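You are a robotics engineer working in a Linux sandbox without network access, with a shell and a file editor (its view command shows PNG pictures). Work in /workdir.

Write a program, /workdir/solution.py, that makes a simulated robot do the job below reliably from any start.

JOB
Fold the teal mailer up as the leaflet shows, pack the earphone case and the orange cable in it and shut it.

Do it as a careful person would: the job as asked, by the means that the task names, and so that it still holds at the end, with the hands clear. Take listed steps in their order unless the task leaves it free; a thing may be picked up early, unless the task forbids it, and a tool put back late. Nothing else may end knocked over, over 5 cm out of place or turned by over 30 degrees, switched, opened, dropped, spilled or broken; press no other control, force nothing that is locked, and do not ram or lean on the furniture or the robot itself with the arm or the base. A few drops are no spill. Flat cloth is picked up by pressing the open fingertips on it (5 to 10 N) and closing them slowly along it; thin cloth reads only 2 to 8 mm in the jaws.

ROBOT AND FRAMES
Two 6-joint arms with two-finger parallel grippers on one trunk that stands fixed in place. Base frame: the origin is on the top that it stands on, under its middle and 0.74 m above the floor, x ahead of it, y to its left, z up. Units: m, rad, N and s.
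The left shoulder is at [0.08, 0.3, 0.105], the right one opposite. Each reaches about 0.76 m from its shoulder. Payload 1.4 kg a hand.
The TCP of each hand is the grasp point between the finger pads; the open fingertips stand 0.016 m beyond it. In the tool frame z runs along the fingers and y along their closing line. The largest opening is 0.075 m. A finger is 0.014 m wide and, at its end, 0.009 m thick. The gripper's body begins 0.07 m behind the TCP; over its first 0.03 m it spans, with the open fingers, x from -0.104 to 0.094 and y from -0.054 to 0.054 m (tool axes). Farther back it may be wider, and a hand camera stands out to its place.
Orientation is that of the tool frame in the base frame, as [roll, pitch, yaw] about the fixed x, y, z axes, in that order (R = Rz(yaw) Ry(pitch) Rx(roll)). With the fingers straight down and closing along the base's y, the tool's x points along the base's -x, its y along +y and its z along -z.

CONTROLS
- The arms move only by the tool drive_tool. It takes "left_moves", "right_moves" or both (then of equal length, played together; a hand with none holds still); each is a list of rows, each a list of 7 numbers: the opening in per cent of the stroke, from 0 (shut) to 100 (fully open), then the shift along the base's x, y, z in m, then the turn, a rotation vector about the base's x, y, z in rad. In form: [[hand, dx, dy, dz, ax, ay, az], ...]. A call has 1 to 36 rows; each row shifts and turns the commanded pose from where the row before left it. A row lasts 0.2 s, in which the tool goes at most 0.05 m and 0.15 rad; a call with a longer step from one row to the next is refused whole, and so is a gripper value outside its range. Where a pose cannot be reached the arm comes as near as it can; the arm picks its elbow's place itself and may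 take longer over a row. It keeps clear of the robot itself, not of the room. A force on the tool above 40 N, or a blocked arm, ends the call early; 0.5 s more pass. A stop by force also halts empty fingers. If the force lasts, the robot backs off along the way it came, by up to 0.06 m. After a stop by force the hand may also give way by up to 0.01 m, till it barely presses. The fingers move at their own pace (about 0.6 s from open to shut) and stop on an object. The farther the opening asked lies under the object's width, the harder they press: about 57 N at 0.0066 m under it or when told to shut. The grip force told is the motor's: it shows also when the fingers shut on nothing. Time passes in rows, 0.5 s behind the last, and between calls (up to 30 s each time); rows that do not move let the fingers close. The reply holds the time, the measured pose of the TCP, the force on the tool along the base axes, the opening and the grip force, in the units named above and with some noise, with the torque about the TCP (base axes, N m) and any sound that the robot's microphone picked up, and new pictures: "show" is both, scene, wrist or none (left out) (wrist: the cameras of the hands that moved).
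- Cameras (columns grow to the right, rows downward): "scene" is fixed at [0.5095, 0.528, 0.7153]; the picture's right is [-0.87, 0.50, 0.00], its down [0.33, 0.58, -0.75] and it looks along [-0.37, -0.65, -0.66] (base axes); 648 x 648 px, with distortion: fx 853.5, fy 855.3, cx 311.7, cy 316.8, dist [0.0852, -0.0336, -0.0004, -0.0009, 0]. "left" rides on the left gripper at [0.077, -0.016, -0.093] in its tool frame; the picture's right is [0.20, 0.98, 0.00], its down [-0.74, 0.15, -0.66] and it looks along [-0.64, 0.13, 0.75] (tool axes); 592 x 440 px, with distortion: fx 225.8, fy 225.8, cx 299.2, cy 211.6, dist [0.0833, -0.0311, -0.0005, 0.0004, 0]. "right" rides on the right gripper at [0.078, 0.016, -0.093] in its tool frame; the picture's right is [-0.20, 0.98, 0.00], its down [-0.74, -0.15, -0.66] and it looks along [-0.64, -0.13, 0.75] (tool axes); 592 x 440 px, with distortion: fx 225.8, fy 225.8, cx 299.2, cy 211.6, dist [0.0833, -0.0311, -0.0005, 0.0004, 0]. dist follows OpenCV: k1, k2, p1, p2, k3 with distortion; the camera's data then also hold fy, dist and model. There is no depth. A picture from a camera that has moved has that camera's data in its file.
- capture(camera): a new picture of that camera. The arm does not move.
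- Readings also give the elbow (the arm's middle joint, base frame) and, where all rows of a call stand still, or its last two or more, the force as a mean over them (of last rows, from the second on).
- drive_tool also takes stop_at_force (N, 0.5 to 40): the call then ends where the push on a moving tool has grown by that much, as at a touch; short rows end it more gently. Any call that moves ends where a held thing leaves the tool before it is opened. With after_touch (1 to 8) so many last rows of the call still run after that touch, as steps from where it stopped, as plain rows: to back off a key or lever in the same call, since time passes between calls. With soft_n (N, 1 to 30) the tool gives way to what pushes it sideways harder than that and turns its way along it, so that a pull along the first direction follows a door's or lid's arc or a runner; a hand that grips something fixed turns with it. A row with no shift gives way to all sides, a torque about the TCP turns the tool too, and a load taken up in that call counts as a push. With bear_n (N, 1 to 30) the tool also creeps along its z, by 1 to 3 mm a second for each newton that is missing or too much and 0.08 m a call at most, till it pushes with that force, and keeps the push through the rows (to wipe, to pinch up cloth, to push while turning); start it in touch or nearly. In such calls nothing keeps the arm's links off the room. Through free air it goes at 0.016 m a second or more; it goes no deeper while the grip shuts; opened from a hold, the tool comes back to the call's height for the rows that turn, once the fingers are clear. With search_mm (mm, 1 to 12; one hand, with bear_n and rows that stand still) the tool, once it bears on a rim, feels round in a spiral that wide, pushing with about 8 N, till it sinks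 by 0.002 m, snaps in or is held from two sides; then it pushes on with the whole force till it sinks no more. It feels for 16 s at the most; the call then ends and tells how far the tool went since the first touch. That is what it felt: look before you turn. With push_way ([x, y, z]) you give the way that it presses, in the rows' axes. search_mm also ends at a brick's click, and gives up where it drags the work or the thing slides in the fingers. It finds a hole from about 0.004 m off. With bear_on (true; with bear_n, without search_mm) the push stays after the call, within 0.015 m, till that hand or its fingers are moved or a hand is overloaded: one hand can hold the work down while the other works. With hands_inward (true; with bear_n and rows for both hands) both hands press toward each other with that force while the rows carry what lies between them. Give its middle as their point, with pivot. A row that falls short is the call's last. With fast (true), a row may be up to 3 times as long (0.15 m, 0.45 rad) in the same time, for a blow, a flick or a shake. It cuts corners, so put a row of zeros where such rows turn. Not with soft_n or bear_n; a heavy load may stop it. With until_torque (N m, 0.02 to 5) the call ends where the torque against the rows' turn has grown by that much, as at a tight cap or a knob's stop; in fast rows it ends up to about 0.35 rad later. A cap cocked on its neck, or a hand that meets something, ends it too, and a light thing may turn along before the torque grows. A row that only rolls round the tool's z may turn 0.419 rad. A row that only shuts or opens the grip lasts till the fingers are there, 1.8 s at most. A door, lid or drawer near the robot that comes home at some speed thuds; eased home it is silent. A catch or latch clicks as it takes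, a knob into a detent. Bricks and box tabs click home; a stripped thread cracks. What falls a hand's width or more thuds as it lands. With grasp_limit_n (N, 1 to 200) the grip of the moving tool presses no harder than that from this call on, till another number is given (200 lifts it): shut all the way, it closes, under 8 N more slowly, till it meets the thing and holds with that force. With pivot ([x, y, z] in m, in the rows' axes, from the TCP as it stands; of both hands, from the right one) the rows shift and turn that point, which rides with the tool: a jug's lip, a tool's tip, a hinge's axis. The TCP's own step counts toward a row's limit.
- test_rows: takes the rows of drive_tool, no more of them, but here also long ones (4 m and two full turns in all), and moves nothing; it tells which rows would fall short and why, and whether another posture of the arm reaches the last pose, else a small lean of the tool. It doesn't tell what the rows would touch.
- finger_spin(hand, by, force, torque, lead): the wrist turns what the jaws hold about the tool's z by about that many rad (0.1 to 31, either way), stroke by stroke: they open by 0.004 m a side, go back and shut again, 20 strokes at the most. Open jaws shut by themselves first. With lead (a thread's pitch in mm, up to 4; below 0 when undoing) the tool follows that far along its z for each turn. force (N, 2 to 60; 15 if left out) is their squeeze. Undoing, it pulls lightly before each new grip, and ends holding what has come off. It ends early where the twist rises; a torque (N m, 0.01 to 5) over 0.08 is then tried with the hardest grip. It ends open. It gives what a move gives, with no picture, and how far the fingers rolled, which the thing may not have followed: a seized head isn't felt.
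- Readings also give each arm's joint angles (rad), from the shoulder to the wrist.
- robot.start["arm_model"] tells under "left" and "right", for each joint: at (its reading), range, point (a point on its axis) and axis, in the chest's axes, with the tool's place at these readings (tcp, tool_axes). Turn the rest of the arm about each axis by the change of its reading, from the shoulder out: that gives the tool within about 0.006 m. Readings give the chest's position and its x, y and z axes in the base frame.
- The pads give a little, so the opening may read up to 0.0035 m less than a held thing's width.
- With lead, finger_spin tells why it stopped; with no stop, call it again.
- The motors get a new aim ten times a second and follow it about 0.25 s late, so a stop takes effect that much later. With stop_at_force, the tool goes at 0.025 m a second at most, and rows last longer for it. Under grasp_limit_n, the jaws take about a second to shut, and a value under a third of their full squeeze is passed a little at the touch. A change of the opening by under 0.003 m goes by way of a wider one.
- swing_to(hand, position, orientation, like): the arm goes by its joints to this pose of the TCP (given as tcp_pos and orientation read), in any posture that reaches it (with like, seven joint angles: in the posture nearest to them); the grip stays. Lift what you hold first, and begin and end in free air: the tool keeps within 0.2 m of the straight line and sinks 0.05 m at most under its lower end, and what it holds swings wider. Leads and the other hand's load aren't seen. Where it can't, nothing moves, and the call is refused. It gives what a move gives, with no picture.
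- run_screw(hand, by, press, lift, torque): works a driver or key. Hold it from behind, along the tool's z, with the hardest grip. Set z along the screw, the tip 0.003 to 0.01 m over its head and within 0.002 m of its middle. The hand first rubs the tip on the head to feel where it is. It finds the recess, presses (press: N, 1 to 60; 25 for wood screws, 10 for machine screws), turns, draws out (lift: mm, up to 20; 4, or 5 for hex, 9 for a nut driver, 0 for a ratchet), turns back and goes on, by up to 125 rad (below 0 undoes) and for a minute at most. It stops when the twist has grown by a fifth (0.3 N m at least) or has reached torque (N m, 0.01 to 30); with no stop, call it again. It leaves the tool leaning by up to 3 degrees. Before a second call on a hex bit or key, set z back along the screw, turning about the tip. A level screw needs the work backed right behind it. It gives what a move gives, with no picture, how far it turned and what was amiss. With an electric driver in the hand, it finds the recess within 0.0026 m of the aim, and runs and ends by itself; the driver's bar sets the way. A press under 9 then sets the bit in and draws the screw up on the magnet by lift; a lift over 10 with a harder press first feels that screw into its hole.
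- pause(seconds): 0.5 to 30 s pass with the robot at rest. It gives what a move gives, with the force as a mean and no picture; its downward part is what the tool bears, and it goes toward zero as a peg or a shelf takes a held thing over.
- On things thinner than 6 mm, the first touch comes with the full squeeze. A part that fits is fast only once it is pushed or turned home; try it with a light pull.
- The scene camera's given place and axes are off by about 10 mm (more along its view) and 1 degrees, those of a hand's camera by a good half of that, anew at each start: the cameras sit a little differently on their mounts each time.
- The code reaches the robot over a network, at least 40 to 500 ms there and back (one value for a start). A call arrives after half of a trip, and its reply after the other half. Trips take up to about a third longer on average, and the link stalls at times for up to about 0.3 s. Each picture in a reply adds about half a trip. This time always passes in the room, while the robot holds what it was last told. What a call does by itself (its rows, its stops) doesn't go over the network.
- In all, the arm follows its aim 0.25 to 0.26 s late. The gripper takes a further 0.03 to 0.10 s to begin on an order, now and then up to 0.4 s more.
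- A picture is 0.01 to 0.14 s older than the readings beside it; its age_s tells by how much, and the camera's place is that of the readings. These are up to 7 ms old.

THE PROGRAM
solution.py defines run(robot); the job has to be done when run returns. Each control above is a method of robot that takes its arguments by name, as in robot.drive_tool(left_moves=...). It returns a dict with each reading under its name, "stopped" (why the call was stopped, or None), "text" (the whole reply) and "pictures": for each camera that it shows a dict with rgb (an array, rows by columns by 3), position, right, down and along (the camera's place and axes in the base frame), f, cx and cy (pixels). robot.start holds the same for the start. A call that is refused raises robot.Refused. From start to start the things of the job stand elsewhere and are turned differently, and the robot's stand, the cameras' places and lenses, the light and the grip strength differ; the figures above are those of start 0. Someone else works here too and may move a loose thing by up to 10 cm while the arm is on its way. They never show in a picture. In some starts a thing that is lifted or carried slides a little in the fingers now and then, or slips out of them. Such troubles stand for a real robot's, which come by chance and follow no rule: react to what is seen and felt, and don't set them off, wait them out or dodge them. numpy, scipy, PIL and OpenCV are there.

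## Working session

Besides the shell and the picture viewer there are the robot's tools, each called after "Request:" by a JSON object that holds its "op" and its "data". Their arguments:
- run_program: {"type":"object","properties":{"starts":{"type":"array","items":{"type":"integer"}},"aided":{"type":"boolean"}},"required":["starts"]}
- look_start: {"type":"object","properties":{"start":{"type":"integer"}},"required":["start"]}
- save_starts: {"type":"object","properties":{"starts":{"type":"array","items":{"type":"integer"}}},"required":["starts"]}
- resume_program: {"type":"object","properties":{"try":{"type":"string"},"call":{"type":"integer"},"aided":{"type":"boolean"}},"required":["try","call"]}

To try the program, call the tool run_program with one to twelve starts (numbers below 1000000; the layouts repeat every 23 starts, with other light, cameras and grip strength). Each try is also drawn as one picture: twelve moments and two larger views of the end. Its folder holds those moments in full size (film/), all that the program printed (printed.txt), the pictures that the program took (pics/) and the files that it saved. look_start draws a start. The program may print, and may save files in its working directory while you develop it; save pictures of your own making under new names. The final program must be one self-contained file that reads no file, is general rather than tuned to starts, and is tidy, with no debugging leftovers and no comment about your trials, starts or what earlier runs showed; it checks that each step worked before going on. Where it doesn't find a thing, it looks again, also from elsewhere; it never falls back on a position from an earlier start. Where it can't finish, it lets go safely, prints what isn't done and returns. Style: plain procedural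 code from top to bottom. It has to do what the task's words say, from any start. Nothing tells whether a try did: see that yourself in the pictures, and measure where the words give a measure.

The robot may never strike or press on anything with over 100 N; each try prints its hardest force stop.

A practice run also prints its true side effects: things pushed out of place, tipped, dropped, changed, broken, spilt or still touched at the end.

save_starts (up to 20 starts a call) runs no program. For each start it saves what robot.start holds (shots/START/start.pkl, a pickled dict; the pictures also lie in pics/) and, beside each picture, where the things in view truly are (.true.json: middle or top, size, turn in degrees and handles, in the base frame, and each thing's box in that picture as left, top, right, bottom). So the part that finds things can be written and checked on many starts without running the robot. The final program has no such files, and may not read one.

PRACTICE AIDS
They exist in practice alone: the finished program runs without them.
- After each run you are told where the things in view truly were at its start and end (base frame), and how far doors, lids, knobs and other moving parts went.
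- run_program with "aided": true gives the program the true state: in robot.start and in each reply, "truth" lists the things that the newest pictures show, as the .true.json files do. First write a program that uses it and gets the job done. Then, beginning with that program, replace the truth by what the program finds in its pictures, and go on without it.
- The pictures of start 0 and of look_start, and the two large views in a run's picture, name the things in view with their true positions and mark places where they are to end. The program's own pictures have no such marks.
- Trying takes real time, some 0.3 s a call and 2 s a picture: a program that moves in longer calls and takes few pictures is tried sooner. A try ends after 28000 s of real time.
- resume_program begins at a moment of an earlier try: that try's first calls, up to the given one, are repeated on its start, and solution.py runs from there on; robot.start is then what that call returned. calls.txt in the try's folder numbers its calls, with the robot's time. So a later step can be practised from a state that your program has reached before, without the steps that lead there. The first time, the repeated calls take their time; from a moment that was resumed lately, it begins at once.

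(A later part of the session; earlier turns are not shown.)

```bash
cd /workdir; sed -n 1,420p src/d_steps.py
```

```text
# ---------------------------------------------------------------- poses and moves that the steps share

def both(pose, *args):
    return pose(1, *args) | pose(-1, *args)


def watch(s):
    return at(s, (20, 165, 125), lean(90, 15, -90), OPEN)


def aside(s):
    return goal(s, (260, 290 * s, 140), lean(90 * s, 5, -70 * s), OPEN)


def ready(s, width=0):
    return at(s, (0, 200, 100), lean(90, 45, -50), width)


def along_wall(s, point, tilt, pitch, gap, width=None, push=(0, 0, 0)):
    """Jaws across a side wall; the inner pad's tip goes to the point while they are gap apart."""
    return at(s, point, turn(X, -tilt) @ turn(Y, pitch) @ DOWN, gap if width is None else width, -gap / 2, push)


def sideways(s, point, width, pad=0, roll=0, tilt=61, toward=90, push=(0, 0, 0)):
    """The hand comes from the side with its jaws along u."""
    return at(s, point, turn(Y, roll) @ lean(toward, tilt, toward - 180), width, pad, push)


def spring(stiffness, degrees, arm):
    """The force that holds a crease of this stiffness (N m per rad) at an angle, at this arm."""
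    return 1000 * stiffness * np.radians(0.46 * degrees + 5) * np.clip(degrees / 20, 0, 1) / arm


def press_down(pose, force, above=25):
    """Hold the card to the table; pose(z, force) gives the hand."""
    move(pose(above), slow(pose(2), 8), slow(pose(2, force), 8))


def push_home(s, step):
    """Push ever harder, until the fingertips have come to the step's goal."""
    pose, width, push = step[s]
    for share in (0.4, 0.7, 1, 1.3, 1.6):
        move(step | {s: (pose, width, share * push)}, speed=12)
        if (pose[:3, 3] - fingertips(s)[:3, 3]) @ push < 2 * np.linalg.norm(push):
            break


def shutting(pose):
    """Steps that shut the jaws gently; pose(width) gives the hand."""
    return [lasting(pose(34), 2)] + [pose(width) for width in (27, 21, 16, 11, 7, 4, 0, 0)]


def carry(target, hands, parts=5):
    """Slide the mailer to a new place; hands() gives the poses that hold it."""
    start, steps = S['place'], []
    for share in np.arange(1, parts + 1) / parts:
        S['place'] = start + share * (np.array(target) - start)
        steps.append(hands())
    move(*steps, speed=10)


def in_mailer(point):
    return carried(np.linalg.inv(mailer_frame(S['place'])), point)


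def front_grip(s, width=0, z=22, v=None, u=57.5, force=0, against=0):
    return at(s, (u, S['hold'] if v is None else v, z), lean(82, 37, -90), width, push=(-against, 0, -force))


def grip_front(s):
    """Take the front wall in the jaws and see where the mailer has come to lie."""
    S['hold'] = 45
    move(front_grip(s, OPEN, 95, 90), front_grip(s, OPEN, 85), slow(front_grip(s, OPEN), 20),
         *shutting(lambda width: front_grip(s, width)))
    look(front=86)
    u, v, z = in_mailer(fingertips(s)[:3, 3])
    require(read_width(s) > 1.2 and abs(u - 60) < 12 and z < 40, 'the front wall is not in the jaws')
    S['hold'] = s * v


def release_front(s):
    move(slow(front_grip(s), 12), *[front_grip(s, width) for width in (8, 15, 22, 30)],
         front_grip(s, 30, 90), front_grip(s, 30, 100, 130, 40))


def withdraw():
    """Let go, draw the hands back along their fingers and bring them aside."""
    def back(s, far, up):
        pose = poses[s]
        return goal(s, pose[:3, 3] - far * pose[:3, 2] + up * Z, pose[:3, :3], min(OPEN, widths[s] + 25))

    def outward(s):
        u, v, z = in_mailer(fingertips(s)[:3, 3])
        return at(s, (np.clip(u, -60, 40), max(s * v, 210), max(z, 110)), lean(90, 40, -60), min(OPEN, widths[s] + 25))

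    for s in (1, -1):
        take_stock(s)
    poses, widths = {s: fingertips(s) for s in (1, -1)}, {s: read_width(s) for s in (1, -1)}
    busy = [s for s in (1, -1) if np.abs(in_mailer(poses[s][:3, 3])[1]) < 240 or poses[s][2, 3] < 60]
    for s in busy:
        with suppress(Trouble):
            move(lasting(back(s, 0, 0), 4), back(s, 40, 3), back(s, 65, 25), speed=15, grasp_limit_n=200)
    for s in busy:
        with suppress(Trouble):
            move(outward(s), speed=25)
    move(both(aside), speed=25)


# ---------------------------------------------------------------- getting ready

def calibrate(postures, views):
    """Learn the errors of the joints and cameras from views of the flat blank."""
    for posture in postures:
        move(posture)
        views = views + take(1, -1)
    known = {key: S[key] for key in ('errors', 'certainty')}
    S['angles'] = np.zeros(len(KEYS))
    search(views[:3], S['place'], (15, 15, 6), (15, 15, 6))
    if fit(views, np.zeros(len(KEYS)), (45, 35, 25, 18, 12, 8, 5, 4, 4), learn=True) < 0.8:
        S.update(known)
        raise Trouble('the views of the flat mailer do not agree')
    S['edge_views'] += views
    S['edge'] = table_edge(S['edge_views'])
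    S['views'] = views
    for s in (1, -1):
        take_stock(s)


def find_blank():
    S.update(place=np.array([250., 0, 0]), edge_views=[])
    move(both(lambda s: at(s, (0, 290, 150), lean(90, 5, -80), OPEN)))
    views = take(1, -1, 0)
    search(views, (220, -40, 0), (120, 220, 56), (20, 20, 8))
    found = S['place']
    S['place'] = np.array([max(found[0], 250), np.clip(found[1], -130, 100), 0])
    postures = [both(lambda s: at(s, (0, 160, 110), lean(90, 10, -70), OPEN)),
                both(lambda s: at(s, (10, 150, 90), lean(90, 35, -40), OPEN)),
                both(lambda s: at(s, (-10, 110, 100), DOWN, OPEN))]
    S['place'] = found
    calibrate(postures, views)


def peer(s, width=OPEN):
    """A pose from which the hand's camera sees into the box."""
    return at(s, (4, 25, 90), lean(90, 0, -90), width)


def find(thing):
    """Where the thing lies; the hands look round for it if need be."""
    def far(x, y):
        return [both(lambda s: goal(s, (x, s * y, 140), lean(90 * s, 5, -70 * s), OPEN))]

    tour = [far(260, 290), far(260, 420), far(300, 500), far(270, 220)]
    if len(S['latched']) == 2:
        tour.append([watch(1), peer(1)])
    while (seen := spot(thing, S['views'])) is None or seen[3] < 0.4:
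        require(tour, f'the {thing} is not in sight')
        move(*tour.pop(0))
        S['views'] = take(1, -1, 0)
    return seen


def reachable(s, steps):
    """Whether the hand can take these poses without meeting its limits or the robot."""
    rows, q, last = [], S['posture'][s], S['sent'][s]
    for step in steps:
        pose = step[s][0]
        q = inverse(s, pose, q)
        tips, asked = forward(s, q)[0], command(s, q, np.zeros(3))
        if np.linalg.norm(tips[:3, 3] - pose[:3, 3]) > 2 or np.linalg.norm(turn_between(tips, pose)) > 0.05:
            return False
        rows.append([100., *map(float, (asked[:3, 3] - last[:3, 3]) / 1000), *map(float, turn_between(last, asked))])
        last = asked
    return 'every row is in reach' in S['robot'].test_rows(**{NAME[s] + '_moves': rows})['text']


def over(s, place, rotation, z, width=OPEN):
    """The hand at height z over a thing, on a way in that leans half as much as the fingers."""
    way = Z - rotation[:, 2]
    return goal(s, np.r_[place[:2], 10] + (z - 10) * way / way[2], rotation, width)


def choose_grip(s, seen, grips):
    """The first of the grips, at the least tilt, that the hand can take with room to spare. A grip
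    is (the hand's turn against the thing's length, the yaw that the hand should be near)."""
    to_base = S['arm'][s]['points'][0, :2] - seen[:2]
    nearer = seen[:2] + 14 * to_base / np.linalg.norm(to_base)
    for against, near in grips:
        yaw = (seen[2] + against - near + 90) % 180 - 90 + near
        for rotation in (lean(yaw, tilt, yaw) for tilt in (0, 12, 25, 38)):
            if reachable(s, [over(s, seen, rotation, z) for z in (70, 35, 4)] + [over(s, nearer, rotation, 2)]):
                return against, rotation
    raise Trouble('no grip is in reach')


def pick_up(thing, s, grips):
    """Take the thing with hand s; returns where it lay, the grip's turn and the hand's rotation."""
    seen = find(thing)
    for _ in range(4):
        against, rotation = choose_grip(s, seen, grips)
        move(over(s, seen, rotation, 70))
        last, S['views'] = seen, take(s)
        seen = find(thing)
        if np.hypot(*(seen - last)[:2]) < 6 and abs((seen[2] - last[2] + 90) % 180 - 90) < 8:
            break
    else:
        raise Trouble(f'the {thing} does not lie still')
    move(over(s, seen, rotation, 30), slow(over(s, seen, rotation, 4), 10))
    move(lasting(over(s, seen, rotation, 4, 0), 5), grasp_limit_n=30)
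    move(over(s, seen, rotation, 70, 0), speed=20)
    check_hold(thing, s)
    return seen, against, rotation


def holds(thing, s):
    return read_width(s) > 0.35 * SIZES[thing][1]


def check_hold(thing, s):
    require(holds(thing, s), f'the {thing} is not in the hand')


def put_down(s, place, rotation):
    move(over(s, place, rotation, 70, 0), over(s, place, rotation, 20, 0), slow(over(s, place, rotation, 3, 0), 8), speed=30)
    move(lasting(over(s, place, rotation, 3), 4), slow(over(s, place, rotation, 70), 20), grasp_limit_n=200)


def park_case():
    """Set the case down where the mailer does not pass and the left hand can take it later."""
    def parked(x, y, yaw, _):
        return y < 0 or (x > 190 and y > 275 and abs(yaw % 180 - 90) < 30)

    if parked(*find('earphone case')):
        return
    _, against, rotation = pick_up('earphone case', 1, [(0, -60), (90, 0)])
    heading = np.degrees(np.arctan2(-rotation[1, 0], -rotation[0, 0]))
    put_down(1, (232, 295), turn(Z, against - 80 - heading) @ rotation)
    S['views'] = take(1)
    require(parked(*find('earphone case')), "the earphone case lies in the mailer's way")


def drag(target):
    """Take the blank by the rims of its front ears and slide it."""
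    def beside(v, z):
        return both(lambda s: at(s, (82, v, z), tilts[s]))

    def skimming(s, v):
        """The finger barely touches the table, and dips once it is past the edge."""
        past = carried(mailer_frame(S['place']), np.array([82., s * v, 0]))[0] - S['edge']
        return at(s, (82, v, max(floors[s] - np.interp(past, (28, 45), (2.5, 7)), -12)), tilts[s])

    def clear_of_shoulder(s):
        u, v = [82, 168] - in_mailer(S['arm'][s]['points'][0])[:2] * [1, s]
        return lean(np.degrees(np.arctan2(v, u)), np.interp(np.hypot(u, v), (120, 165), (25, 0)), 0)

    for _ in range(4):
        last, tilts = S['place'], {s: clear_of_shoulder(s) for s in (1, -1)}
        move(beside(168, 70))
        look()
        if np.abs(S['place'] - last).max() < 10:
            break
    move(beside(168, 25), slow(beside(168, -12), 8))
    floors = {s: fingertips(s)[2, 3] for s in (1, -1)}
    move(beside(168, 4), both(skimming, 160), both(skimming, 132), speed=8)
    if abs(np.linalg.norm((fingertips(1) - fingertips(-1))[:3, 3]) - 298) < 14:
        carry(target + 0.04 * (target - S['place']) * X, lambda: both(skimming, 132))
    move(both(skimming, 170), beside(170, 60), speed=20)
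    move(both(lambda s: at(s, (20, 170, 110), lean(90, 10, -80), OPEN)))
    look()


def bring_to_edge():
    """Lay the blank so that its front wall sticks out over the table's edge."""
    target = np.array([S['edge'] - 17, 32, 0])
    for _ in range(4):
        if (np.abs(S['place'] - target) < (6, 14, 3.5)).all():
            return
        drag(target)
    raise Trouble("the mailer does not come to the table's edge")


def calibrate_at_edge():
    bring_to_edge()
    calibrate([both(lambda s: at(s, (-40, 110, 110), DOWN, OPEN)),
               both(lambda s: along_wall(s, (0, 110, 70), 30, 22, 50)),
               both(lambda s: at(s, (-30, 200, 70), lean(90, 50, -30), OPEN)),
               both(lambda s: at(s, (0, 150, 60), lean(90, 37, -90), OPEN)),
               both(ready, OPEN)], S['views'][-3:])
    move(both(watch))


# ---------------------------------------------------------------- the front and back walls

def raise_back():
    """Tip the blank on the table's edge, slip a finger under the lid's wing and swing the lid over."""
    def lever(z):
        return at(1, (104, 60, z), lean(150, 15, -30))

    def anchor(u, v):
        return lambda z, force=0: at(1, (u, v, z), lean(88, 54, 0), push=(0, 0, -force))

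    def finger(point, tilt, roll, push=(0, 0, 0), toward=90):
        return at(-1, point, lean(toward, tilt, toward - 90 + roll), OPEN, 37, push)

    def lift(degrees, arm, v, tilt, roll, off, stiffness=0.5, toward=90):
        point, way = on('back', -56.5 - arm, v, off, back=degrees)
        return finger(point, tilt, roll, way * spring(stiffness, degrees, arm), toward)

    middle, side = anchor(8, 60), anchor(14, 112)
    bring_to_edge()
    move(lever(70) | ready(-1, OPEN), lever(25) | finger((-90, 165, 70), 30, 0),
         finger((-160, 155, 35), 62, 10), finger((-168, 155, 12), 66, 10))
    move(lever(-19), speed=6)
    move(finger((-170, 105, 12), 66, 10), speed=15)
    move(slow(lever(25), 8), middle(45))
    press_down(middle, 25)
    move(lift(20, 112, 98, 66, 20, 4), lift(40, 110, 95, 66, 38, 1), lift(62, 108, 92, 66, 55, -2),
         lift(85, 105, 90, 66, 68, -5), lift(105, 102, 88, 66, 75, -8), lift(85, 105, 90, 66, 68, -5, 0.3),
         lift(62, 108, 90, 66, 55, -2, 0), lift(50, 108, 88, 66, 48, 2, 0), speed=15)
    move(slow(middle(4), 15), middle(16), side(16))
    press_down(side, 25, 16)
    move(lift(62, 108, 84, 66, 55, -2, 0.2), lift(85, 105, 80, 66, 68, -5), lift(105, 102, 74, 66, 75, -8),
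         lift(122, 100, 70, 64, 78, -9), lift(138, 98, 70, 60, 80, -10), lift(152, 98, 70, 56, 80, -10), speed=15)
    move(lift(122, 100, 72, 64, 78, -5, 0.2), lift(100, 102, 76, 66, 75, -2, 0), lift(85, 105, 80, 66, 68, 3, 0),
         lift(76, 108, 95, 66, 65, 10, 0, 92), lift(76, 108, 170, 66, 65, 10, 0, 95), speed=12)
    move(finger((-20, 210, 100), 40, 30, toward=92), slow(side(4), 15), side(30), both(ready), both(watch))
    look(back=72)
    require(angle('back') > 55, 'the back wall has not come up')


def raise_front():
    def anchor(z, force=0):
        return at(1, (-15, -15, z), lean(92, 30, -90), push=(0, 0, -force))

    def fold(degrees, toward, tilt, arm, off, stiffness=0.45):
        point, way = on('front', 56.5 + arm, 35, off, front=degrees)
        return at(-1, point, lean(toward, tilt, 0), push=way * spring(stiffness, degrees, arm))

    move(at(-1, (100, 150, 70), lean(100, 35, 0)) | at(1, (30, 100, 40), lean(92, 42, -45)),
         at(1, (10, 40, 30), lean(92, 33, -82)), at(-1, (138, 50, 20), lean(88, 62, 0)) | anchor(25))
    press_down(anchor, 22)
    move(at(-1, (136, 35, -28), lean(88, 62, 0)), at(-1, (110, 35, -28), lean(74, 64, 0)), speed=20)
    move(fold(0, 74, 64, 54, 20), fold(30, 75, 64, 52, 12), fold(60, 75, 62, 50, 8), fold(90, 72, 58, 50, 8),
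         fold(115, 72, 54, 48, 8), fold(135, 75, 50, 48, 7), fold(155, 77, 48, 50, 6, 0.5), speed=12)
    push_home(-1, fold(164, 77, 48, 50, 4, 0.8))
    wait(10)
    move(fold(135, 80, 47, 48, 9, 0), fold(110, 80, 47, 48, 11, 0), fold(85, 80, 47, 48, 13, 0),
         fold(80, 80, 47, 95, 13, 0), speed=15)
    move(slow(anchor(4), 15), anchor(40), at(1, (0, 60, 85), lean(90, 34, -85)),
         at(1, (0, 150, 95), lean(90, 45, -50)) | at(-1, (20, 200, 100), lean(95, 45, -30)), both(watch))
    look(front=90, front_ear=-20)
    require(angle('front') > 78, 'the front wall has not come up')


def set_back():
    """Bend the back wall far over by itself, so that it stays upright."""
    def anchor(z, force=0, v=122):
        return at(1, (-2, v, z), lean(90, 54, 0), push=(0, 0, -force))

    def fold(degrees, toward, tilt, off, stiffness=0.45):
        point, way = on('back', -104.5, 60, off, back=degrees)
        return at(-1, point, lean(toward, tilt, -90), push=way * spring(stiffness, degrees, 48))

    move(both(ready), anchor(70, v=150) | at(-1, (-85, 200, 70), lean(125, 58, -70)),
         anchor(25) | at(-1, (-98, 165, 42), lean(148, 62, -90)))
    press_down(anchor, 24)
    move(at(-1, (-98, 60, 42), lean(150, 62, -90)), speed=25)
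    move(fold(72, 150, 62, 8, 0), fold(90, 145, 56, 8, 0.1), fold(108, 140, 48, 8, 0.2), fold(125, 135, 38, 7, 0.3),
         fold(140, 130, 30, 6), fold(155, 125, 25, 5, 0.55), fold(172, 122, 22, 5, 0.6), speed=12)
    wait(10)
    move(fold(135, 130, 32, 7, 0), fold(110, 140, 48, 9, 0), fold(85, 145, 56, 11, 0),
         at(-1, (-88, 60, 46), lean(145, 58, -90)), speed=15)
    move(at(-1, (-88, 170, 48), lean(140, 58, -90)), at(-1, (-40, 210, 100), lean(100, 45, -50)), speed=25)
    move(slow(anchor(4), 15), anchor(30), both(ready), both(watch))
    look(back=95, back_ear=-35, lid=0, front=72)
    require(angle('back') > 84, 'the back wall does not stand upright')


# ---------------------------------------------------------------- the ears

def fold_back_ear(s):
    def fold(degrees, off=8, stiffness=0.08, back=86):
        point, way = on('back ear', -72.5, 128, off, back=back, back_ear=degrees)
        return at(s, point, lean(90, 55, -10), push=way * spring(stiffness, degrees, 38))

    move(at(s, (-30, 190, 70), lean(90, 50, -30)), at(s, (-80, 168, 40), lean(90, 55, -10)),
         at(s, (-104, 158, 22), lean(90, 55, -10)), at(s, (-106, 124, 18), lean(90, 55, -10)))
    move(fold(-35, 14), fold(-10, 12), fold(25, 11), fold(60), fold(90), fold(115), fold(138), speed=12)
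    push_home(s, fold(164, 2, 0.1, 80))
    wait(8)
    move(fold(140, 8, 0), fold(115, 8, 0), fold(90, 14, 0), at(s, (-20, 160, 50), lean(90, 55, -10)), speed=20)


def fold_front_ear(s):
    def finger(point, push=(0, 0, 0)):
        return at(s, point, lean(90, 39, -90), push=push)

    def fold(degrees, off=9, stiffness=0.07):
        point, way = on('front ear', 78.5, 130, off, front=89, front_ear=degrees)
        return finger(point, way * spring(stiffness, degrees, 40))

    move(at(s, (10, 165, 90), lean(90, 48, -50)), finger((50, 150, 90)), finger((100, 130, 85)), finger((100, 127, 22)))
    move(fold(-10, 12), fold(25), fold(60), fold(90), fold(115), fold(135), speed=12)
    push_home(s, fold(150, 7))
    wait(7)
    move(fold(135, 9, 0), fold(115, 9, 0), fold(90, 14, 0), finger((15, 130, 40)), speed=20)
    move(finger((15, 160, 100)))


def fold_ears(s):
    """Fold in the ears of one side that still stand out, while the other hand holds the front wall."""
    ears = [ear for ear in ('back_ear', 'front_ear') if angle(ear, s) < 80]
    grip_front(-s)
    carry((S['edge'] - 22, 0, 0), lambda: front_grip(-s) | ready(s))
    look()
    if 'back_ear' in ears:
        fold_back_ear(s)
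    if 'front_ear' in ears:
```

```bash
cd /workdir; sed -n 420,600p src/d_steps.py; cat src/y_run.py
```

```text
    if 'front_ear' in ears:
        fold_front_ear(s)
    release_front(-s)
    move(both(watch))
    look(side=s, back=77, back_ear=95, front_ear=95)
    require(min(angle('back_ear', s), angle('front_ear', s)) >= 80, 'an ear still stands out')


# ---------------------------------------------------------------- the side walls

def flatten_wing(s):
    """Push the lid's wing back out of the side flap's way, while the other hand holds the front wall."""
    def fold(degrees, off, force=0):
        point, way = on('wing', -176, 118, -CARD - off, back=angle('back'), lid=angle('lid'), wing=degrees)
        return sideways(s, point, 0, push=-force * way)

    bent = angle('wing', s)
    move(sideways(s, (-5, 165, 130), 0), slow(fold(bent, 24), 25), slow(fold(0, 8, 1), 8), slow(fold(-14, 6, 2), 8))
    wait(1)
    move(slow(fold(0, 24), 15), sideways(s, (-5, 185, 125), 0), ready(s))


def nudge_back(s, aim):
    """Push the back wall upright again, while the other hand holds the front wall."""
    def fold(degrees, toward, tilt, off, force=0):
        point, way = on('back', -104.5, 60, off, back=degrees)
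        return at(s, point, lean(toward, tilt, -90), push=force * way) | front_grip(-s, against=0.7 * force)

    move(ready(s), at(s, (-85, 200, 70), lean(125, 58, -70)), at(s, (-98, 165, 42), lean(148, 62, -90)))
    move(at(s, (-98, 60, 42), lean(150, 62, -90)), slow(fold(76, 150, 60, 8), 12), slow(fold(aim, 146, 56, 7, 3), 10), speed=25)
    wait(3)
    move(fold(aim - 6, 146, 56, 11), at(s, (-88, 60, 46), lean(145, 58, -90)), speed=15)
    move(at(s, (-88, 170, 48), lean(140, 58, -90)), at(s, (-40, 210, 100), lean(100, 45, -50)), speed=25)


def make_way(s):
    """The back wall must stand nearly upright, so that its ear fits under the side wall's top,
    and yet the lid's wing must stay behind the rising flap."""
    carry((S['edge'] - 22, 0, 0), lambda: front_grip(-s) | ready(s))
    look()
    aim = 88
    for _ in range(5):
        back = angle('back')
        if on('wing', -176, 135, -CARD, back=max(back, 86), lid=angle('lid'), wing=angle('wing', s))[0][0] > -54:
            flatten_wing(s)
            look(side=s, wing=2, back=back - 3)
        elif back < (82 if S['latched'] else 85):
            nudge_back(s, aim)
            look(back=88)
            aim += np.clip(88 - angle('back'), -3, 3)
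        else:
            return
    raise Trouble("the back wall does not stand so that the side wall can be rolled")


def raise_side(s):
    """Tip the mailer to get a finger under the side flap, stand its outer wall up and bend the rest inward."""
    def finger(v, z):
        return at(s, (12, v, z), lean(90, 58, 0))

    def tipped(degrees):
        rotation = turn(X, -degrees)
        return at(-s, rotation @ [57.5, S['hold'] - 94.5, 22] + 94.5 * Y, rotation @ lean(82, 37, -90))

    def lift(outer, bend, arm, off, tilt, pitch, force, width=0):
        point, way = on('inner', 0, 163.2 + arm, off, outer=outer, top=0.6 * bend, inner=0.4 * bend)
        return along_wall(s, point, tilt, pitch, width, push=way * force)

    carry((min(320, S['edge'] - 35), 18 * s, 0), lambda: front_grip(-s) | at(s, (0, 220, 100), lean(95, 48, -35)))
    look()
    move(finger(245, 50), lasting(slow(finger(245, 15) | tipped(10), 12), 8), slow(finger(200, 15), 12))
    move(lasting(front_grip(-s), 5), front_grip(-s, force=14), speed=8)
    move(lift(25, 6, 34, 16, 58, 5, 0), lift(45, 8, 32, 10, 58, 10, 1), lift(65, 10, 34, 7, 60, 14, 1), speed=12)
    carry(latching_place(s), lambda: lift(65, 10, 34, 7, 60, 14, 1) | front_grip(-s), 8)
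    look(side=s, outer=62, top=5, inner=5)
    require(angle('outer', s) > 40, 'the side flap has not come up')
    move(front_grip(-s, force=14) | lift(70, 10, 37, 6, 60, 20, 1), lasting(lift(75, 10, 39, 5, 60, 22, 1, OPEN), 4),
         lift(90, 14, 42, 3, 60, 24, 1.5, OPEN), speed=12)
    move(curl(s, 35, 25, 56, 25, (0, -2, -1), gap=72), curl(s, 55, 42, 48, 26, (0, -2, -2), slack=2),
         curl(s, 72, 55, 40, 28, (0, -1, -3)), speed=12)


def gather_side(s):
    """Stand a side wall up again that has sprung half open."""
    def jaws(v, z):
        return along_wall(s, (-4, v, z), 33, 28, OPEN)

    carry(latching_place(s), lambda: front_grip(-s) | jaws(110, 120), 8)
    look()
    move(jaws(92, 86) | front_grip(-s, force=14), jaws(60, 88), jaws(33, 84), speed=12)


def latching_place(s):
    return min(297, S['edge'] - 50), 25 * s, 12 * s


def curl(s, bend, top, tilt, pitch, push, arm=42, u=-4, gap=None, slack=0):
    """The inner pad bends the inner wall, in all by bend, while the outer pad backs the outer wall."""
    point = on('inner', u, 163.2 + arm, outer=90, top=top, inner=bend - top)[0]
    across, slant = 94.8 + slack - point[1], np.radians(tilt)
    if gap is None:
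        gap = across / np.cos(slant) if tilt > 0 else across * np.cos(slant) - (65 - point[2]) * np.sin(slant)
    return lasting(along_wall(s, point, tilt, pitch, min(gap, OPEN), push=push), 2)


def latch_side(s):
    """Roll the inner wall down over the ears and squeeze it against the outer one."""
    def clamp(u, width, force, tilt=-5):
        return along_wall(s, (u, 82 - 0.5 * (tilt + 5), 31), tilt, 20, 14, width, -force * turn(Y, 18) @ Z)

    clicks = S['clicks']
    move(curl(s, 87, 63, 33, 28, (0, -1, -3), u=-6), speed=12)
    release_front(-s)
    move(watch(-s))
    look(side=s, outer=90, top=68, inner=22)
    move(curl(s, 98, 72, 24, 27, (0, 0, -3), 42, -8), curl(s, 112, 88, 14, 25, (0, 0, -3), 40, -11),
         curl(s, 125, 95, 7, 23, (0, 0, -4), 38, -13), curl(s, 140, 100, 2, 21, (0, 0, -4), 37, -14))
    for u in (-15, -19, -23):
        move(curl(s, 152, 100, -2, 20, (0, 0, -4), 36, u), curl(s, 160, 100, -5, 20, (0, 0, -4), 35, u))
        move(*[clamp(u, width, 4) for width in (19, 14, 8, 0, 0, 0)])
        if read_width(s) < 11.5:
            move(lasting(clamp(u, 0, 10, -13), 4))
            move(lasting(clamp(u, 0, 14, -22), 4))
            if S['clicks'] == clicks:
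                move(lasting(clamp(u, 0, 20, -12), 5), grasp_limit_n=15)
            move(lasting(clamp(u, 0, 2), 4))
            break
    pose = fingertips(s)
    away = mailer_frame(S['place'])[:3, :3]
    move(lasting(goal(s, pose[:3, 3], pose[:3, :3], 38), 3),
         goal(s, pose[:3, 3] + away @ [14, 5 * s, 45], turn(away[:, 0], -10 * s) @ pose[:3, :3], 38), speed=15,
         grasp_limit_n=200)
    move(watch(s))
    look(side=s, outer=90, top=78, inner=101)


def press_side(s, clicked):
    """Press on the side wall's top till its tabs have clicked into their slots."""
    def on_top(u, z, force=0):
        return along_wall(s, (u, 87, z), 0, 17, 0, push=(0, 0, -force))

    for n, (u, force) in enumerate(((0, 16), (0, 23), (20, 23), (-12, 23))):
        if n and clicked():
            break
        move(lasting(on_top(u, 80), 4), slow(on_top(u, 68), 10), slow(on_top(u, 66, force), 8))
        low = fingertips(s)[2, 3] < 54
        move(slow(on_top(u, 70), 15), on_top(u, 80))
        require(not low, 'the side wall does not stand')
    move(along_wall(s, (15, 95, 85), 10, 12, 0), watch(s))


def roll_side(s):
    clicks = S.setdefault(('clicks before', s), S['clicks'])
    grip_front(-s)
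    make_way(s)
    if angle('outer', s) < 35:
        raise_side(s)
    else:
        gather_side(s)
    latch_side(s)
    press_side(s, lambda: S['clicks'] >= clicks + 2)
    require(S['clicks'] > clicks, "the side wall's tabs have not clicked")
    for name, degrees in (('outer', 90), ('top', 84), ('inner', 95), ('back ear', 90), ('front ear', 90)):
        S['angles'][index(name, s)] = degrees
    S['latched'].add(s)
    look()


def centre():
    grip_front(1)
    carry((min(305, S['edge'] - 50), 0, 0), lambda: front_grip(1) | watch(-1))
    release_front(1)
    move(both(watch))
    look()


# ---------------------------------------------------------------- the job

JOB = [('finding the mailer', find_blank),
       ('clearing the way', park_case),
       ("laying the mailer at the table's edge", calibrate_at_edge),
       ('raising the back wall', raise_back),
       ('raising the front wall', raise_front),
       ('setting the back wall upright', set_back),
       ('folding in the left ears', fold_ears, 1),
       ('folding in the right ears', fold_ears, -1),
       ('rolling the left wall', roll_side, 1),
       ('rolling the right wall', roll_side, -1),
       ('squaring the box', centre),
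       ('packing the earphone case', pack, 'earphone case', 13, 32),
       ('packing the orange cable', pack, 'orange cable', -26, 14),
       ('shutting the lid', close_lid)]


def regroup():
    """After a setback: take the hands away and see afresh how things stand."""
    withdraw()
    S['views'] = take(1, -1, 0)
    if 'edge' in S:
        survey(S['views'])
        if S['edge'] - S['place'][0] < 100:
            move(both(watch))
            look()


def attempt(words, step, *arguments):
    """Whether the step works out within a few tries."""
    for setbacks in range(4):
        try:
            if setbacks:
                regroup()
            settle()
            step(*arguments)
            return True
        except Trouble as trouble:
            print(f'Trouble in {words}: {trouble}')
    return False


def run(robot):
    begin(robot)
    for number, step in enumerate(JOB):
        if not attempt(*step):
            with suppress(Trouble):
                withdraw()
            print('Not done:', ', '.join(words for words, *_ in JOB[number:]))
            return
    move(both(aside))
    print('The mailer is folded, packed and shut.')
```

```bash
cd /workdir; cat src/e_close.py; cat src/c_find.py
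```

```text
# ---------------------------------------------------------------- packing

def overshoot(thing, seen):
    """How far the thing reaches out of the space that the wings and the tuck flap leave in the box."""
    corners = (CUBE * SIZES[thing] / 2) @ turn(Z, seen[2]).T + [*seen[:2], 0]
    return (np.abs(in_mailer(corners)[:, :2] - [-4, 0]) - [54, 79]).max()


def in_box(s, u, v, share, z, width=0):
    """The hand on its way down to (u, v); toward the back wall it leans, to keep off the lid."""
    return at(s, (4 + share * (u - 4), v, z), turn(Y, share * np.interp(u, (-26, 13), (13, -2))) @ lean(90, 0, -90), width)


def lower(s, u, v, width):
    move(in_box(s, u, v, 0.5, 50, width), in_box(s, u, v, 0.85, 28, width), slow(in_box(s, u, v, 1, 6, width), 8), speed=15)


def lift_out(s, u, v, width, grip):
    move(lasting(in_box(s, u, v, 1, 6, width), 5), in_box(s, u, v, 0.85, 30, width), in_box(s, u, v, 0.5, 50, width),
         in_box(s, u, v, 0.2, 90, width), speed=15, grasp_limit_n=grip)


def fetch(thing, seen):
    """Bring the thing from the table to over the box; returns the hand that has it."""
    s = 1 if seen[1] > S['place'][1] else -1
    move(aside(-s), aside(s))
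    seen, _, rotation = pick_up(thing, s, [(0, -50 * s)])
    try:
        move(at(s, (0, 250, 75), lean(90, 0, -80)) | watch(-s), speed=30)
        look()
        check_hold(thing, s)
        move(at(s, (4, 190, 90), lean(90, 0, -90)) | aside(-s), peer(s, 0), speed=30)
    except Trouble:
        if holds(thing, s):
            move(at(s, (0, 250, 90), lean(90, 0, -80)), speed=20)
            put_down(s, seen, rotation)
        raise
    return s


def pack(thing, u, v):
    """Lay the thing on the mailer's bottom, its length along v."""
    S['views'] = []
    seen = find(thing)
    if overshoot(thing, seen) > 25:
        s = fetch(thing, seen)
    else:
        s, (u_now, v_now, _) = 1, in_mailer([*seen[:2], 0])
        move(watch(s), peer(s))
        if overshoot(thing, seen) < 0:
            return move(watch(s))
        lower(s, np.clip(u_now, -30, 22), np.clip(v_now, 0, 35), 50)
        lift_out(s, np.clip(u_now, -30, 22), np.clip(v_now, 0, 35), 0, 30)
    check_hold(thing, s)
    width = read_width(s) + 8
    move(in_box(s, u, v, 0.2, 90))
    lower(s, u, v, 0)
    lift_out(s, u, v, width, 200)
    move(peer(s))
    S['views'] = take(s)
    seen = spot(thing, S['views'])
    move(both(watch))
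    look()
    require(seen is not None and overshoot(thing, seen) < 4, f'the {thing} does not lie well in the box')


# ---------------------------------------------------------------- the lid

def on_lid(up, v, off=-1.5, lid=0):
    return on('lid', -119.2 - up, v, off, back=88, lid=lid)[0]


def crease(moment, degrees, arm):
    """The force that bends a fresh crease, which yields at this moment (N m)."""
    return 1000 * moment * np.interp(degrees, (-5, 12, 45, 90, 150), (0, 0.9, 1, 1.2, 1.5)) / arm


def lid_grip(s, push=(0, 0, 0), width=0, v=62, up=42):
    return sideways(s, on_lid(up, v), width, push=push)


def wing_grip(s, push=(0, 0, 0), width=0):
    return sideways(s, on_lid(44, 58, -3), width, tilt=70, push=push)


def holding(s, push=(0, 0, 0)):
    """A step in which the shut hand stays where it is and pushes."""
    return {s: (S['goal'][s][0], 0, mailer_frame(S['place'])[:3, :3] @ push)}


def grip_lid(s):
    move(lid_grip(s, width=OPEN, v=165, up=75), slow(lid_grip(s, width=OPEN), 20),
         *shutting(lambda width: lid_grip(s, width=width)))
    require(read_width(s) > 1.2, 'the lid is not in the jaws')


def release_lid(s):
    move(*[lid_grip(s, width=width) for width in (8, 16, 26, 40)], lid_grip(s, width=40, v=165, up=75))


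def fold_wing(s, hold):
    """Fold the wing onto the lid and pinch it there, while the other hand holds the lid."""
    def fold(degrees, arm=38, up=54, off=3, load=1):
        point, way = on('wing', -119.2 - up, 82 + arm, off, back=88, wing=degrees)
        push = way * crease(0.09, degrees, arm) * load
        point = point + (6 * push[0] - 1.5 * push[1]) * X
        thick = np.interp(degrees, (70, 110), (9, 0))
        width = np.clip(point[0] - thick - on_lid(up, 0, 0)[0] + min(22, (150 - degrees) * 0.6), 0, OPEN)
        return (sideways(s, point, width, width / 2 + thick, 0, np.interp(degrees, (75, 135), (61, 70)), push=push)
                | hold(-s, push * [-1, 1, 0]))

    move(sideways(s, (-85, 170, 130), 0, 9), fold(-20, off=10))
    move(fold(0), fold(12), fold(30), speed=10)
    for step in (fold(50), fold(70), fold(90), fold(110, 36, 52), fold(130, 33, 49, load=0.4)):
        move(step, speed=10)
    move(*[wing_grip(s, width=width) | hold(-s) for width in (24, 16, 11, 7, 4, 0, 0)], speed=12)


def release_wing(s):
    def behind(width, v, up=42):
        return sideways(s, on_lid(up, v, 0), width, 2 - width / 2, 0, np.interp(v, (60, 110), (70, 60)))

    move(behind(12, 58), behind(25, 61), behind(40, 67), behind(52, 80), behind(55, 105, 48), behind(55, 160, 75), speed=20)


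def break_tuck(s):
    """Push the tuck flap over once, while the other hand holds the lid."""
    def fold(degrees):
        point, way = on('tuck', -269, 5, np.interp(degrees, (0, 90), (1, 6)), back=88, lid=2, tuck=degrees)
        push = way * crease(0.22, degrees, 40)
        return sideways(s, point + push[0] * X, 0, 9, -10, push=push) | holding(-s, push * [-1, 0, 0])

    take_stock(-s)
    rest = holding(-s)
    move(sideways(s, (-82, 160, 200), 0, 9, -10), sideways(s, (-82, 5, 213), 0, 9, -10))
    insist(*map(fold, range(0, 101, 10)), until=lambda: fingertips(s)[2, 3] < 192)
    move(sideways(s, (-45, 10, 205), 0, 9, -10) | rest, sideways(s, (-50, 30, 235), 0, 9, -10), speed=12)
    move(sideways(s, (-40, 170, 200), OPEN), profile(s))
    look(tuck=48)


def corner(s, lid, tuck, push, slack=0):
    """The front pad's edge lies on the tuck flap and the rear pad's, but for the slack, on the lid."""
    front = on('tuck', -263, 5, back=88, lid=lid, tuck=tuck)[0]
    behind, inward = on('lid', -195, 5, back=88, lid=lid)
    across, _, up = turn(Y, lid - 36).T
    width = min(OPEN, (front - behind) @ inward / (across @ inward) + slack)
    return sideways(s, front + 6 * up, width, width / 2, lid - 36, push=push)


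def take_corner(s):
    """Press the tuck flap down until the jaws have the lid's corner between them."""
    def fold(degrees, slack=18):
        return corner(s, 2, degrees, -Z * np.interp(degrees, (45, 100), (0, 5)), slack)

    move(sideways(s, (-40, 170, 200), 60, 30, -20), sideways(s, (-48, 30, 235), 60, 30, -34), fold(25))
    insist(*map(fold, (45, 60, 72, 84, 95, 101)))
    move(lasting(corner(s, 2, 102, -6 * Z, 8), 2), lasting(corner(s, 2, 102, -6 * Z), 3))
    release_wing(-s)
    move(lasting(corner(s, 2, 114, -6 * Z), 4) | profile(-s))
    look(tuck=112, wing=103, lid=8)
    require(angle('tuck') > 98, 'the tuck flap is not held in')
    require(min(angle('wing', 1), angle('wing', -1)) > 80, 'a wing of the lid stands out')


def profile(s):
    """A pose from which the hand's camera sees the lid and its tuck flap edge on."""
    return sideways(s, (0, 170, 150), OPEN, tilt=55)


def shut_lid(s):
    """Swing the lid down with the tuck flap held in, bearing down on it so that the box stays put."""
    def swing(lid):
        forward, _, outward = turn(Y, lid - 2).T
        return lasting(corner(s, lid, 114, forward - np.interp(lid, (15, 45, 70), (5.5, 3, 2)) * outward), 2)

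    def press(lid, up, width, roll, force):
        return sideways(s, on_lid(up, 5, 4, lid), width, -width / 2 - 2, roll, push=(0, 0, -force))

    for lid in (8, 16, 26, 36, 46, 54, 62, 69, 76):
        move(swing(lid), speed=12)
    look(lid=76, tuck=100)
    move(lasting(press(77, 76, 52, 25, 3), 4))
    move(lasting(press(80, 70, 56, 5, 3), 3), lasting(press(85, 66, 58, -8, 4), 3))
    move(press(92, 64, 60, -15, 8), speed=8)
    wait(8)
    move(slow(sideways(s, (7, 5, 78), 60, -32, -15), 10), sideways(s, (20, 12, 150), 60, -32, tilt=50))
    move(both(watch))
    look(lid=94, tuck=86)
    require(angle('lid') > 84, 'the lid is not down')
    require(angle('tuck') > 68 and min(angle('wing', 1), angle('wing', -1)) > 85, 'a flap of the lid sticks out')


def hold_lid():
    require(angle('lid') < 25, 'the lid does not stand open')
    grip_lid(-1)
    carry((min(305, S['edge'] - 50), 0, 0), lambda: lid_grip(-1) | profile(1))
    look()


def fold_wings():
    fold_wing(1, lid_grip)
    release_lid(-1)
    fold_wing(-1, wing_grip)
    release_wing(1)
    move(profile(1))
    S['angles'][index('wing', -1)] = 170
    look(side=1, wing=100)
    require(angle('wing') > 75, "the lid's wing stands out")


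def bend_tuck():
    for _ in range(4):
        if angle('tuck') > 35:
            return
        break_tuck(1)
    raise Trouble('the tuck flap does not bend')


def close_lid():
    hold_lid()
    fold_wings()
    bend_tuck()
    take_corner(1)
    shut_lid(1)


def judge(views, starts, doubt):
    """Fit the mailer to the views; returns how well they agree with it then, up to 1."""
    covered = match(views, starts, doubt)
    return min(covered, fit(views, doubt, (12, 8, 5, 4, 4)))


def survey(views):
    """Seek the mailer all round its last place, with every crease in doubt that is not latched."""
    doubt = np.array([1. if s in S['latched'] and name != 'wing' else 15 for name, s in KEYS])
    doubt[0] = 0
    last = np.r_[S['place'], S['angles']]
    search(views, S['place'], (110, 110, 30), (10, 10, 6))
    require(judge(views, [last, np.r_[S['place'], S['angles']]], doubt) > 0.45, 'the mailer is not seen lying as it should')


def interpret(views, side, expected):
    before = np.r_[S['place'], S['angles']]
    doubt = np.array([15. if name == 'wing' else 3 for name, _ in KEYS])
    doubt[0] = 0
    for name, degrees in expected.items():
        for s in [side] if side else [1, -1]:
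            S['angles'][index(name, s)], doubt[index(name, s)] = degrees, 15
    after = np.r_[S['place'], S['angles']]
    if judge(views, [after, (before + after) / 2, before] if expected else [after], doubt) < 0.62:
        S.update(place=after[:3], angles=after[3:])
        survey(views)


def look(side=0, **expected):
    """Look at the mailer from where the hands are. The creases named have been worked on and
    should stand at about these angles."""
    S['views'] = take(1, -1, 0)
    interpret(S['views'], side, expected)


def angle(name, s=1):
    return S['angles'][index(name, s)]


# ---------------------------------------------------------------- the table and the loose things

TABLE = np.moveaxis(np.mgrid[-60:480:2., -700:600:2.], 0, -1)
SIZES = {'earphone case': (62, 46, 20), 'orange cable': (102, 29, 19)}


def from_above(view, image, z, outside=0):
    """The image as a map of the level plane at height z."""
    pixels, depths = project(view, camera(view)[0], np.dstack([TABLE, np.full(TABLE.shape[:2], z)]))
    return np.where(depths > 20, pick(image.astype(np.float32), pixels, outside), outside)


def table_edge(views):
    """The x, ahead of the robot, at which the table's pale top meets the red strip along its front."""
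    places = []
    for view in views:
        red, green, blue = view['rgb']
        strip = from_above(view, (red > 1.55 * green) & (view['hidden'] == 0), 0) > 0.5
        top = from_above(view, (np.abs(np.log(red / green)) < 0.25) & (green > 70) & (view['hidden'] == 0), 0) > 0.5
        meets = top[:-12] & top[3:-9] & ~strip[5:-7] & strip[6:-6] & strip[9:-3] & (np.abs(TABLE[6:-6, :, 1]) < 340)
        places += [place - [1, 30] for place in TABLE[6:-6][meets] if place[0] > 220]
    require(len(places) > 30, "the table's front edge is not in sight")
    x, y = np.transpose(places)
    lines = [(np.median(x - slope * y), slope) for slope in np.arange(-0.08, 0.081, 0.005)]
    return min(lines, key=lambda line: np.minimum(np.abs(x - line[0] - line[1] * y), 8).mean() + 5 * abs(line[1]))[0]


def spot(thing, views):
    """(x, y, yaw, share in sight) of the thing in the view that shows most of it, or None."""
    length, width, height = SIZES[thing]
    best = None
    for view in views:
        red, green, blue = view['rgb']
        warm, yellow = np.log(red / green), np.log(green / blue)
        if thing == 'earphone case':
            coloured = (yellow < -0.22) & (warm > 0.02) & (warm - yellow > 0.42)
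        else:
            coloured = (warm > 0.33) & (yellow > 0.45) & (yellow > 0.7 * warm)
        layers = [cv2.morphologyEx(np.uint8(from_above(view, coloured, z) > 0.5), cv2.MORPH_CLOSE, np.ones((6, 6)))
                  for z in (0.3 * height, 0.75 * height)]
        ground = cv2.morphologyEx(layers[0] & layers[1] & (TABLE[..., 0] < S['edge']), cv2.MORPH_OPEN, np.ones((3, 3)))
        count, labels = cv2.connectedComponents(ground)
        for label in range(1, count):
            cells = TABLE[labels == label]
            (x, y), (a, b), yaw = cv2.minAreaRect(cells.astype(np.float32))
            a, b, yaw = (a, b, yaw) if a > b else (b, a, yaw + 90)
            share = 4 * len(cells) / (length * width)
            worth = min(share, 0.7) - 0.1 * (view['side'] == 0) - np.hypot(*(view['camera'][:2, 3] - (x, y))) / 5000
            if share > 0.1 and a < 1.4 * length and b < width + 22 and (best is None or worth > best[0]):
                best = worth, np.array([x, y, yaw, share])
```

```bash
cd /workdir; python3 dev/dry.py 088_start29 earsL 2>&1 | tail -30; python3 dev/mk.py; cat dev/mk.py; cat dev/dry.py
```

```text
== earsL 0
== earsR 49
== sideL 99
== sideR 174
  short left move 9 1 9 [ 27.   8.  71.  87.  77. -72.]
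  short right move 9 1 5 [ 23. -10.  87.  87.  79. -52.]
  short left move 9 1 10 [  7.   9.  74.  87.  51. -58.]
  short right move 9 0 3 [ -6. -13.  95.  87.  51. -49.]
== centre 290
== case 304
  require the earphone case does not lie well in the box
== cable 329
  require the orange cable does not lie well in the box
== lid 355
ok 452
built 1727
#!/usr/bin/env python3
"""mk.py [truth] [last=stage] [from=run:stage] [skip=a,b]"""
import sys,glob,pickle,base64,zlib
A=dict((a.split('=')+[1])[:2] for a in sys.argv[1:])
src=''.join(open(f).read() for f in sorted(glob.glob('/workdir/src/[a-y]_*.py')))+open('/workdir/dev/truth.py').read()+open('/workdir/dev/shim.py').read()
res=None
if 'exp' in A: src+=open('/workdir/dev/'+A['exp']+'.py').read()
if 'from' in A:
    r,st=A['from'].split(':'); blobs=[]
    for d in sum((sorted(glob.glob(f'/workdir/runs/{x}*')) for x in r.split(',')),[]):
        s=pickle.load(open(d+'/snaps.pkl','rb'))
        if st in s: blobs.append(s[st]); print(d.split('/')[-1],s[st][2],end='; ')
    res=base64.b64encode(zlib.compress(pickle.dumps(blobs))).decode()
src+=f"\nTRUTH={'truth' in A}\nLAST={A.get('last')!r}\nSKIP={A.get('skip','').split(',')!r}\nPICS={A.get('pics','').split(',')!r}\nRESUME={res!r}\n"
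compile(src,'solution.py','exec'); open('/workdir/solution.py','w').write(src); print('built',src.count('\n'))
"""kinematic dry run of the stages from a snapshot: dry.py run stage [last]"""
exec(open('/workdir/dev/off.py').read())
snaps=pickle.load(open(run_dir(sys.argv[1])+'/snaps.pkl','rb')); L=load(sys.argv[1])
name,st,n,_,_=snaps[sys.argv[2]]; S['clicks']=0; S.update(st)
l=[x for x in L if x['n']<=n][-1]
class Fake:
    def __init__(o): o.r=dict(l['reply'],text='',stopped=None,heard='click'); o.tcp={s:S['sent'][s].copy() for s in (1,-1)}; o.t=0
    def drive_tool(o,left_moves=None,right_moves=None,**k):
        for s,rows in ((1,left_moves),(-1,right_moves)):
            for r in rows or []:
                T=o.tcp[s]; o.tcp[s]=frame(Rotation.from_rotvec(r[4:]).as_matrix()@T[:3,:3],T[:3,3]+1000*np.array(r[1:4]))
            if rows:
                q=S['posture'][s]-joint_errors(s); o.r[NAME[s]+'_joint angles']=[q[0],q[1],0,*q[2:]]; o.r[NAME[s]+'_gripper_width']=max(rows[-1][0]*0.00075,0.009)+0.02*(rows[-1][0]==0 and 'grasp_limit_n' in k)
                o.r[NAME[s]+'_tcp_pos']=o.tcp[s][:3,3]/1000; o.r[NAME[s]+'_orientation']=Rotation.from_matrix(o.tcp[s][:3,:3]).as_euler('xyz')
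                tips=forward(s,S['posture'][s])[0]; g=S['goal'][s][0]; e=np.linalg.norm(tips[:3,3]-g[:3,3]); a=np.degrees(np.linalg.norm(turn_between(tips,g)))
                if e>1 or a>2: print('  short',NAME[s],sys._getframe(3).f_code.co_name,sys._getframe(3).f_lineno-sys._getframe(3).f_code.co_firstlineno,round(e),round(a),np.degrees(q).round())
        o.t+=0.2*len(left_moves or right_moves)+0.8
        return dict(o.r)
    def pause(o,seconds): o.t+=seconds; return dict(o.r)
    def capture(o,camera): return {'pictures':{NAME[s]:{**p,'rgb':cv2.imdecode(p['rgb'],-1)} for s,p in l['raw']}}
    def test_rows(o,**k): return {'text':'every row is in reach'}
S['robot']=Fake(); S['reply']=S['robot'].r; S['views']=[]
Fake.Refused=KeyError; S.setdefault('latched',set()); S.setdefault('adrift',set())
def look(side=0,**k):
    for n,d in k.items():
        for s in [side] if side else [1,-1]: S['angles'][index(n,s)]=d
def holds(*a): return True
def require(c,w):
    if not c: print('  require',w)
def spot(t,v): return np.array({'earphone case':(232,295,100,.8),'orange cable':(200,-420,70,.8)}[t],float)
names='find park edge back front setback earsL earsR sideL sideR centre case cable lid end'.split()
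for name,(w,stage,*a) in list(zip(names,JOB))[names.index(sys.argv[2]):]:
    print('==',name,round(S['robot'].t)); stage(*a)
    if name=='sideR': grip_front(1); gather_side(-1); latch_side(-1); withdraw()
print('ok',round(S['robot'].t))
```

```bash
cd /workdir; python3 dev/mk.py from=088:sideL last=sideR; cat dev/shim.py | head -80
```

```text
088_start28 176; 088_start29 162; 088_start31 188; 088_start33 165; 088_start34 203; 088_start36 166; 088_start37 162; 088_start44 176; 088_start45 193; built 1727

# ======== development shim ========
import sys, pickle, copy, base64, traceback, time, zlib
np.set_printoptions(precision=1, suppress=True, linewidth=200)
DEV = dict(n=0, truth=None, looks=[], snaps={}, shift=None, log=[])
def _state(): return copy.deepcopy({k: v for k, v in S.items() if k not in ('robot', 'views', 'reply', 'edge_views')})
class Spy:
    def __init__(o, r): o.r = r; o.start = r.start; o.Refused = r.Refused
    def __getattr__(o, name):
        def f(**k):
            out = getattr(o.r, name)(**k); DEV['n'] += 1
            if out.get('truth'): DEV['truth'] = out['truth']
            if out.get('stopped'): print('   STOP', out['stopped'][:110])
            if name != 'test_rows':
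                for l in out['text'].split('\n'):
                    if 'out of reach' in l: print('   REACH', l[:5], l.split('can:')[1][:130])
            if out.get('heard'): print('   HEARD', out['heard'])
            return out
        return f
def _true():
    if not DEV['truth']: return None, np.full(len(KEYS), np.nan), {}
    p, a, by = true_state(DEV['truth'])
    if p is not None and DEV['shift'] is not None:
        p = np.r_[carried(DEV['shift'][0], np.r_[p[:2], 0])[:2], p[2] + DEV['shift'][1]]
    return p, a, by
def _where():
    f = sys._getframe(2)
    return f'{f.f_code.co_name}:{f.f_lineno - f.f_code.co_firstlineno}'
def _I(x): return ','.join(str(int(round(k))) for k in x)
def _report(tag, hands):
    p, a, by = _true(); inv = np.linalg.inv(mailer_frame(S['place'] if p is None else p)); t = ''
    for s in hands:
        tips = fingertips(s); e = inv[:3, :3] @ (tips[:3, 3] - S['goal'][s][0][:3, 3])
        if tag.startswith('insist'): e = inv[:3, :3] @ (tips[:3, 3] - sys._getframe(2).f_locals['step'][s][0][:3, 3])
        t += f" {NAME[s][0]}({_I(carried(inv, tips[:3, 3]))}) e({_I(e)}) w{read_width(s):.0f}"
    m = by.get('teal mailer', {})
    if 'latch' in tag and hands: t += ' t%.0f g%.0f sum%.1f' % (-hands[0] * np.degrees(np.arcsin((inv @ fingertips(hands[0]))[2, 1])), S['reply'][NAME[hands[0]] + '_grasp_force'], sum(a[index(k, hands[0])] for k in ('outer', 'top', 'inner')))
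    print(f"[{DEV['n']}] {tag}{t} |", '' if p is None else _I(p), 'tilt%d' % m['tilt'] if m.get('tilt') else '', _changed(a))
def _changed(a):
    last = DEV.setdefault('shown', np.zeros(len(KEYS))); new = np.abs(a - last) >= 1.5; last[new] = a[new]
    return ' '.join(f'{n}={x:.0f}' for n, x, k in sorted(zip(SHORT, a, new)) if k)
_move, _look, _calibrate, _spot = move, look, calibrate, spot
def move(*steps, **k):
    tag = _where()
    try: _move(*steps, **k)
    finally: _report(tag, [s for s in (1, -1) if any(s in w for w in steps)])
    if tag in PICS:
        take(1, -1, 0); DEV['log'][-1]['tag'] = 'pic ' + tag
def _keep(views): return [{k: (np.clip(np.dstack(x) - 6, 0, 255).astype(np.uint8) if k == 'rgb' else x) for k, x in v.items() if k not in ('teal', 'hidden')} for v in views]
_take = take
def take(*sides):
    wait(0.5); out = []; DEV['raw'] = []
    for s in sides:
        pic = S['robot'].capture(camera=NAME[s])['pictures'][NAME[s]]; out.append(make_view(s, pic))
        DEV['raw'].append((s, {**pic, 'rgb': cv2.imencode('.png', pic['rgb'])[1]}))
    DEV['log'].append(dict(n=DEV['n'], raw=DEV['raw'], reply={k: v for k, v in S['reply'].items() if k not in ('pictures', 'truth')}, state=_state(), true=_true(), tag=_where()))
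    return out
def look(*args, **k):
    tag = _where(); i = len(DEV['log']); t0 = time.process_time()
    DEV['q'] = out = []
    try: _look(*args, **k)
    except Trouble: print('LOOK FAILED', tag, out); raise
    finally: DEV['log'][i].update(look=(args, k), tag=tag)
    p, a, by = _true()
    if p is None: print(f"[{DEV['n']}] LOOK {tag}", _I(S['place']), show_angles(S['angles']), out); return out
    if TRUTH:
        S['place'] = p; S['angles'] = np.where(np.isnan(a), S['angles'], a)
        print(f"[{DEV['n']}] LOOK {tag}", _I(p), show_angles(S['angles']))
    else:
        print(f"[{DEV['n']}] LOOK {tag}", _I(p), show_angles(a), '|| off', _I(S['place'] - p), show_angles(S['angles'] - a, 8), out)
    return out
_fit = fit
def fit(*a, **k):
    out = _fit(*a, **k)
    if k.get('learn'): print('FIT %.2f' % out)
    return out
def calibrate(*a):
    try: _calibrate(*a)
    finally:
        DEV['shift'] = None; p = _true()[0]
```

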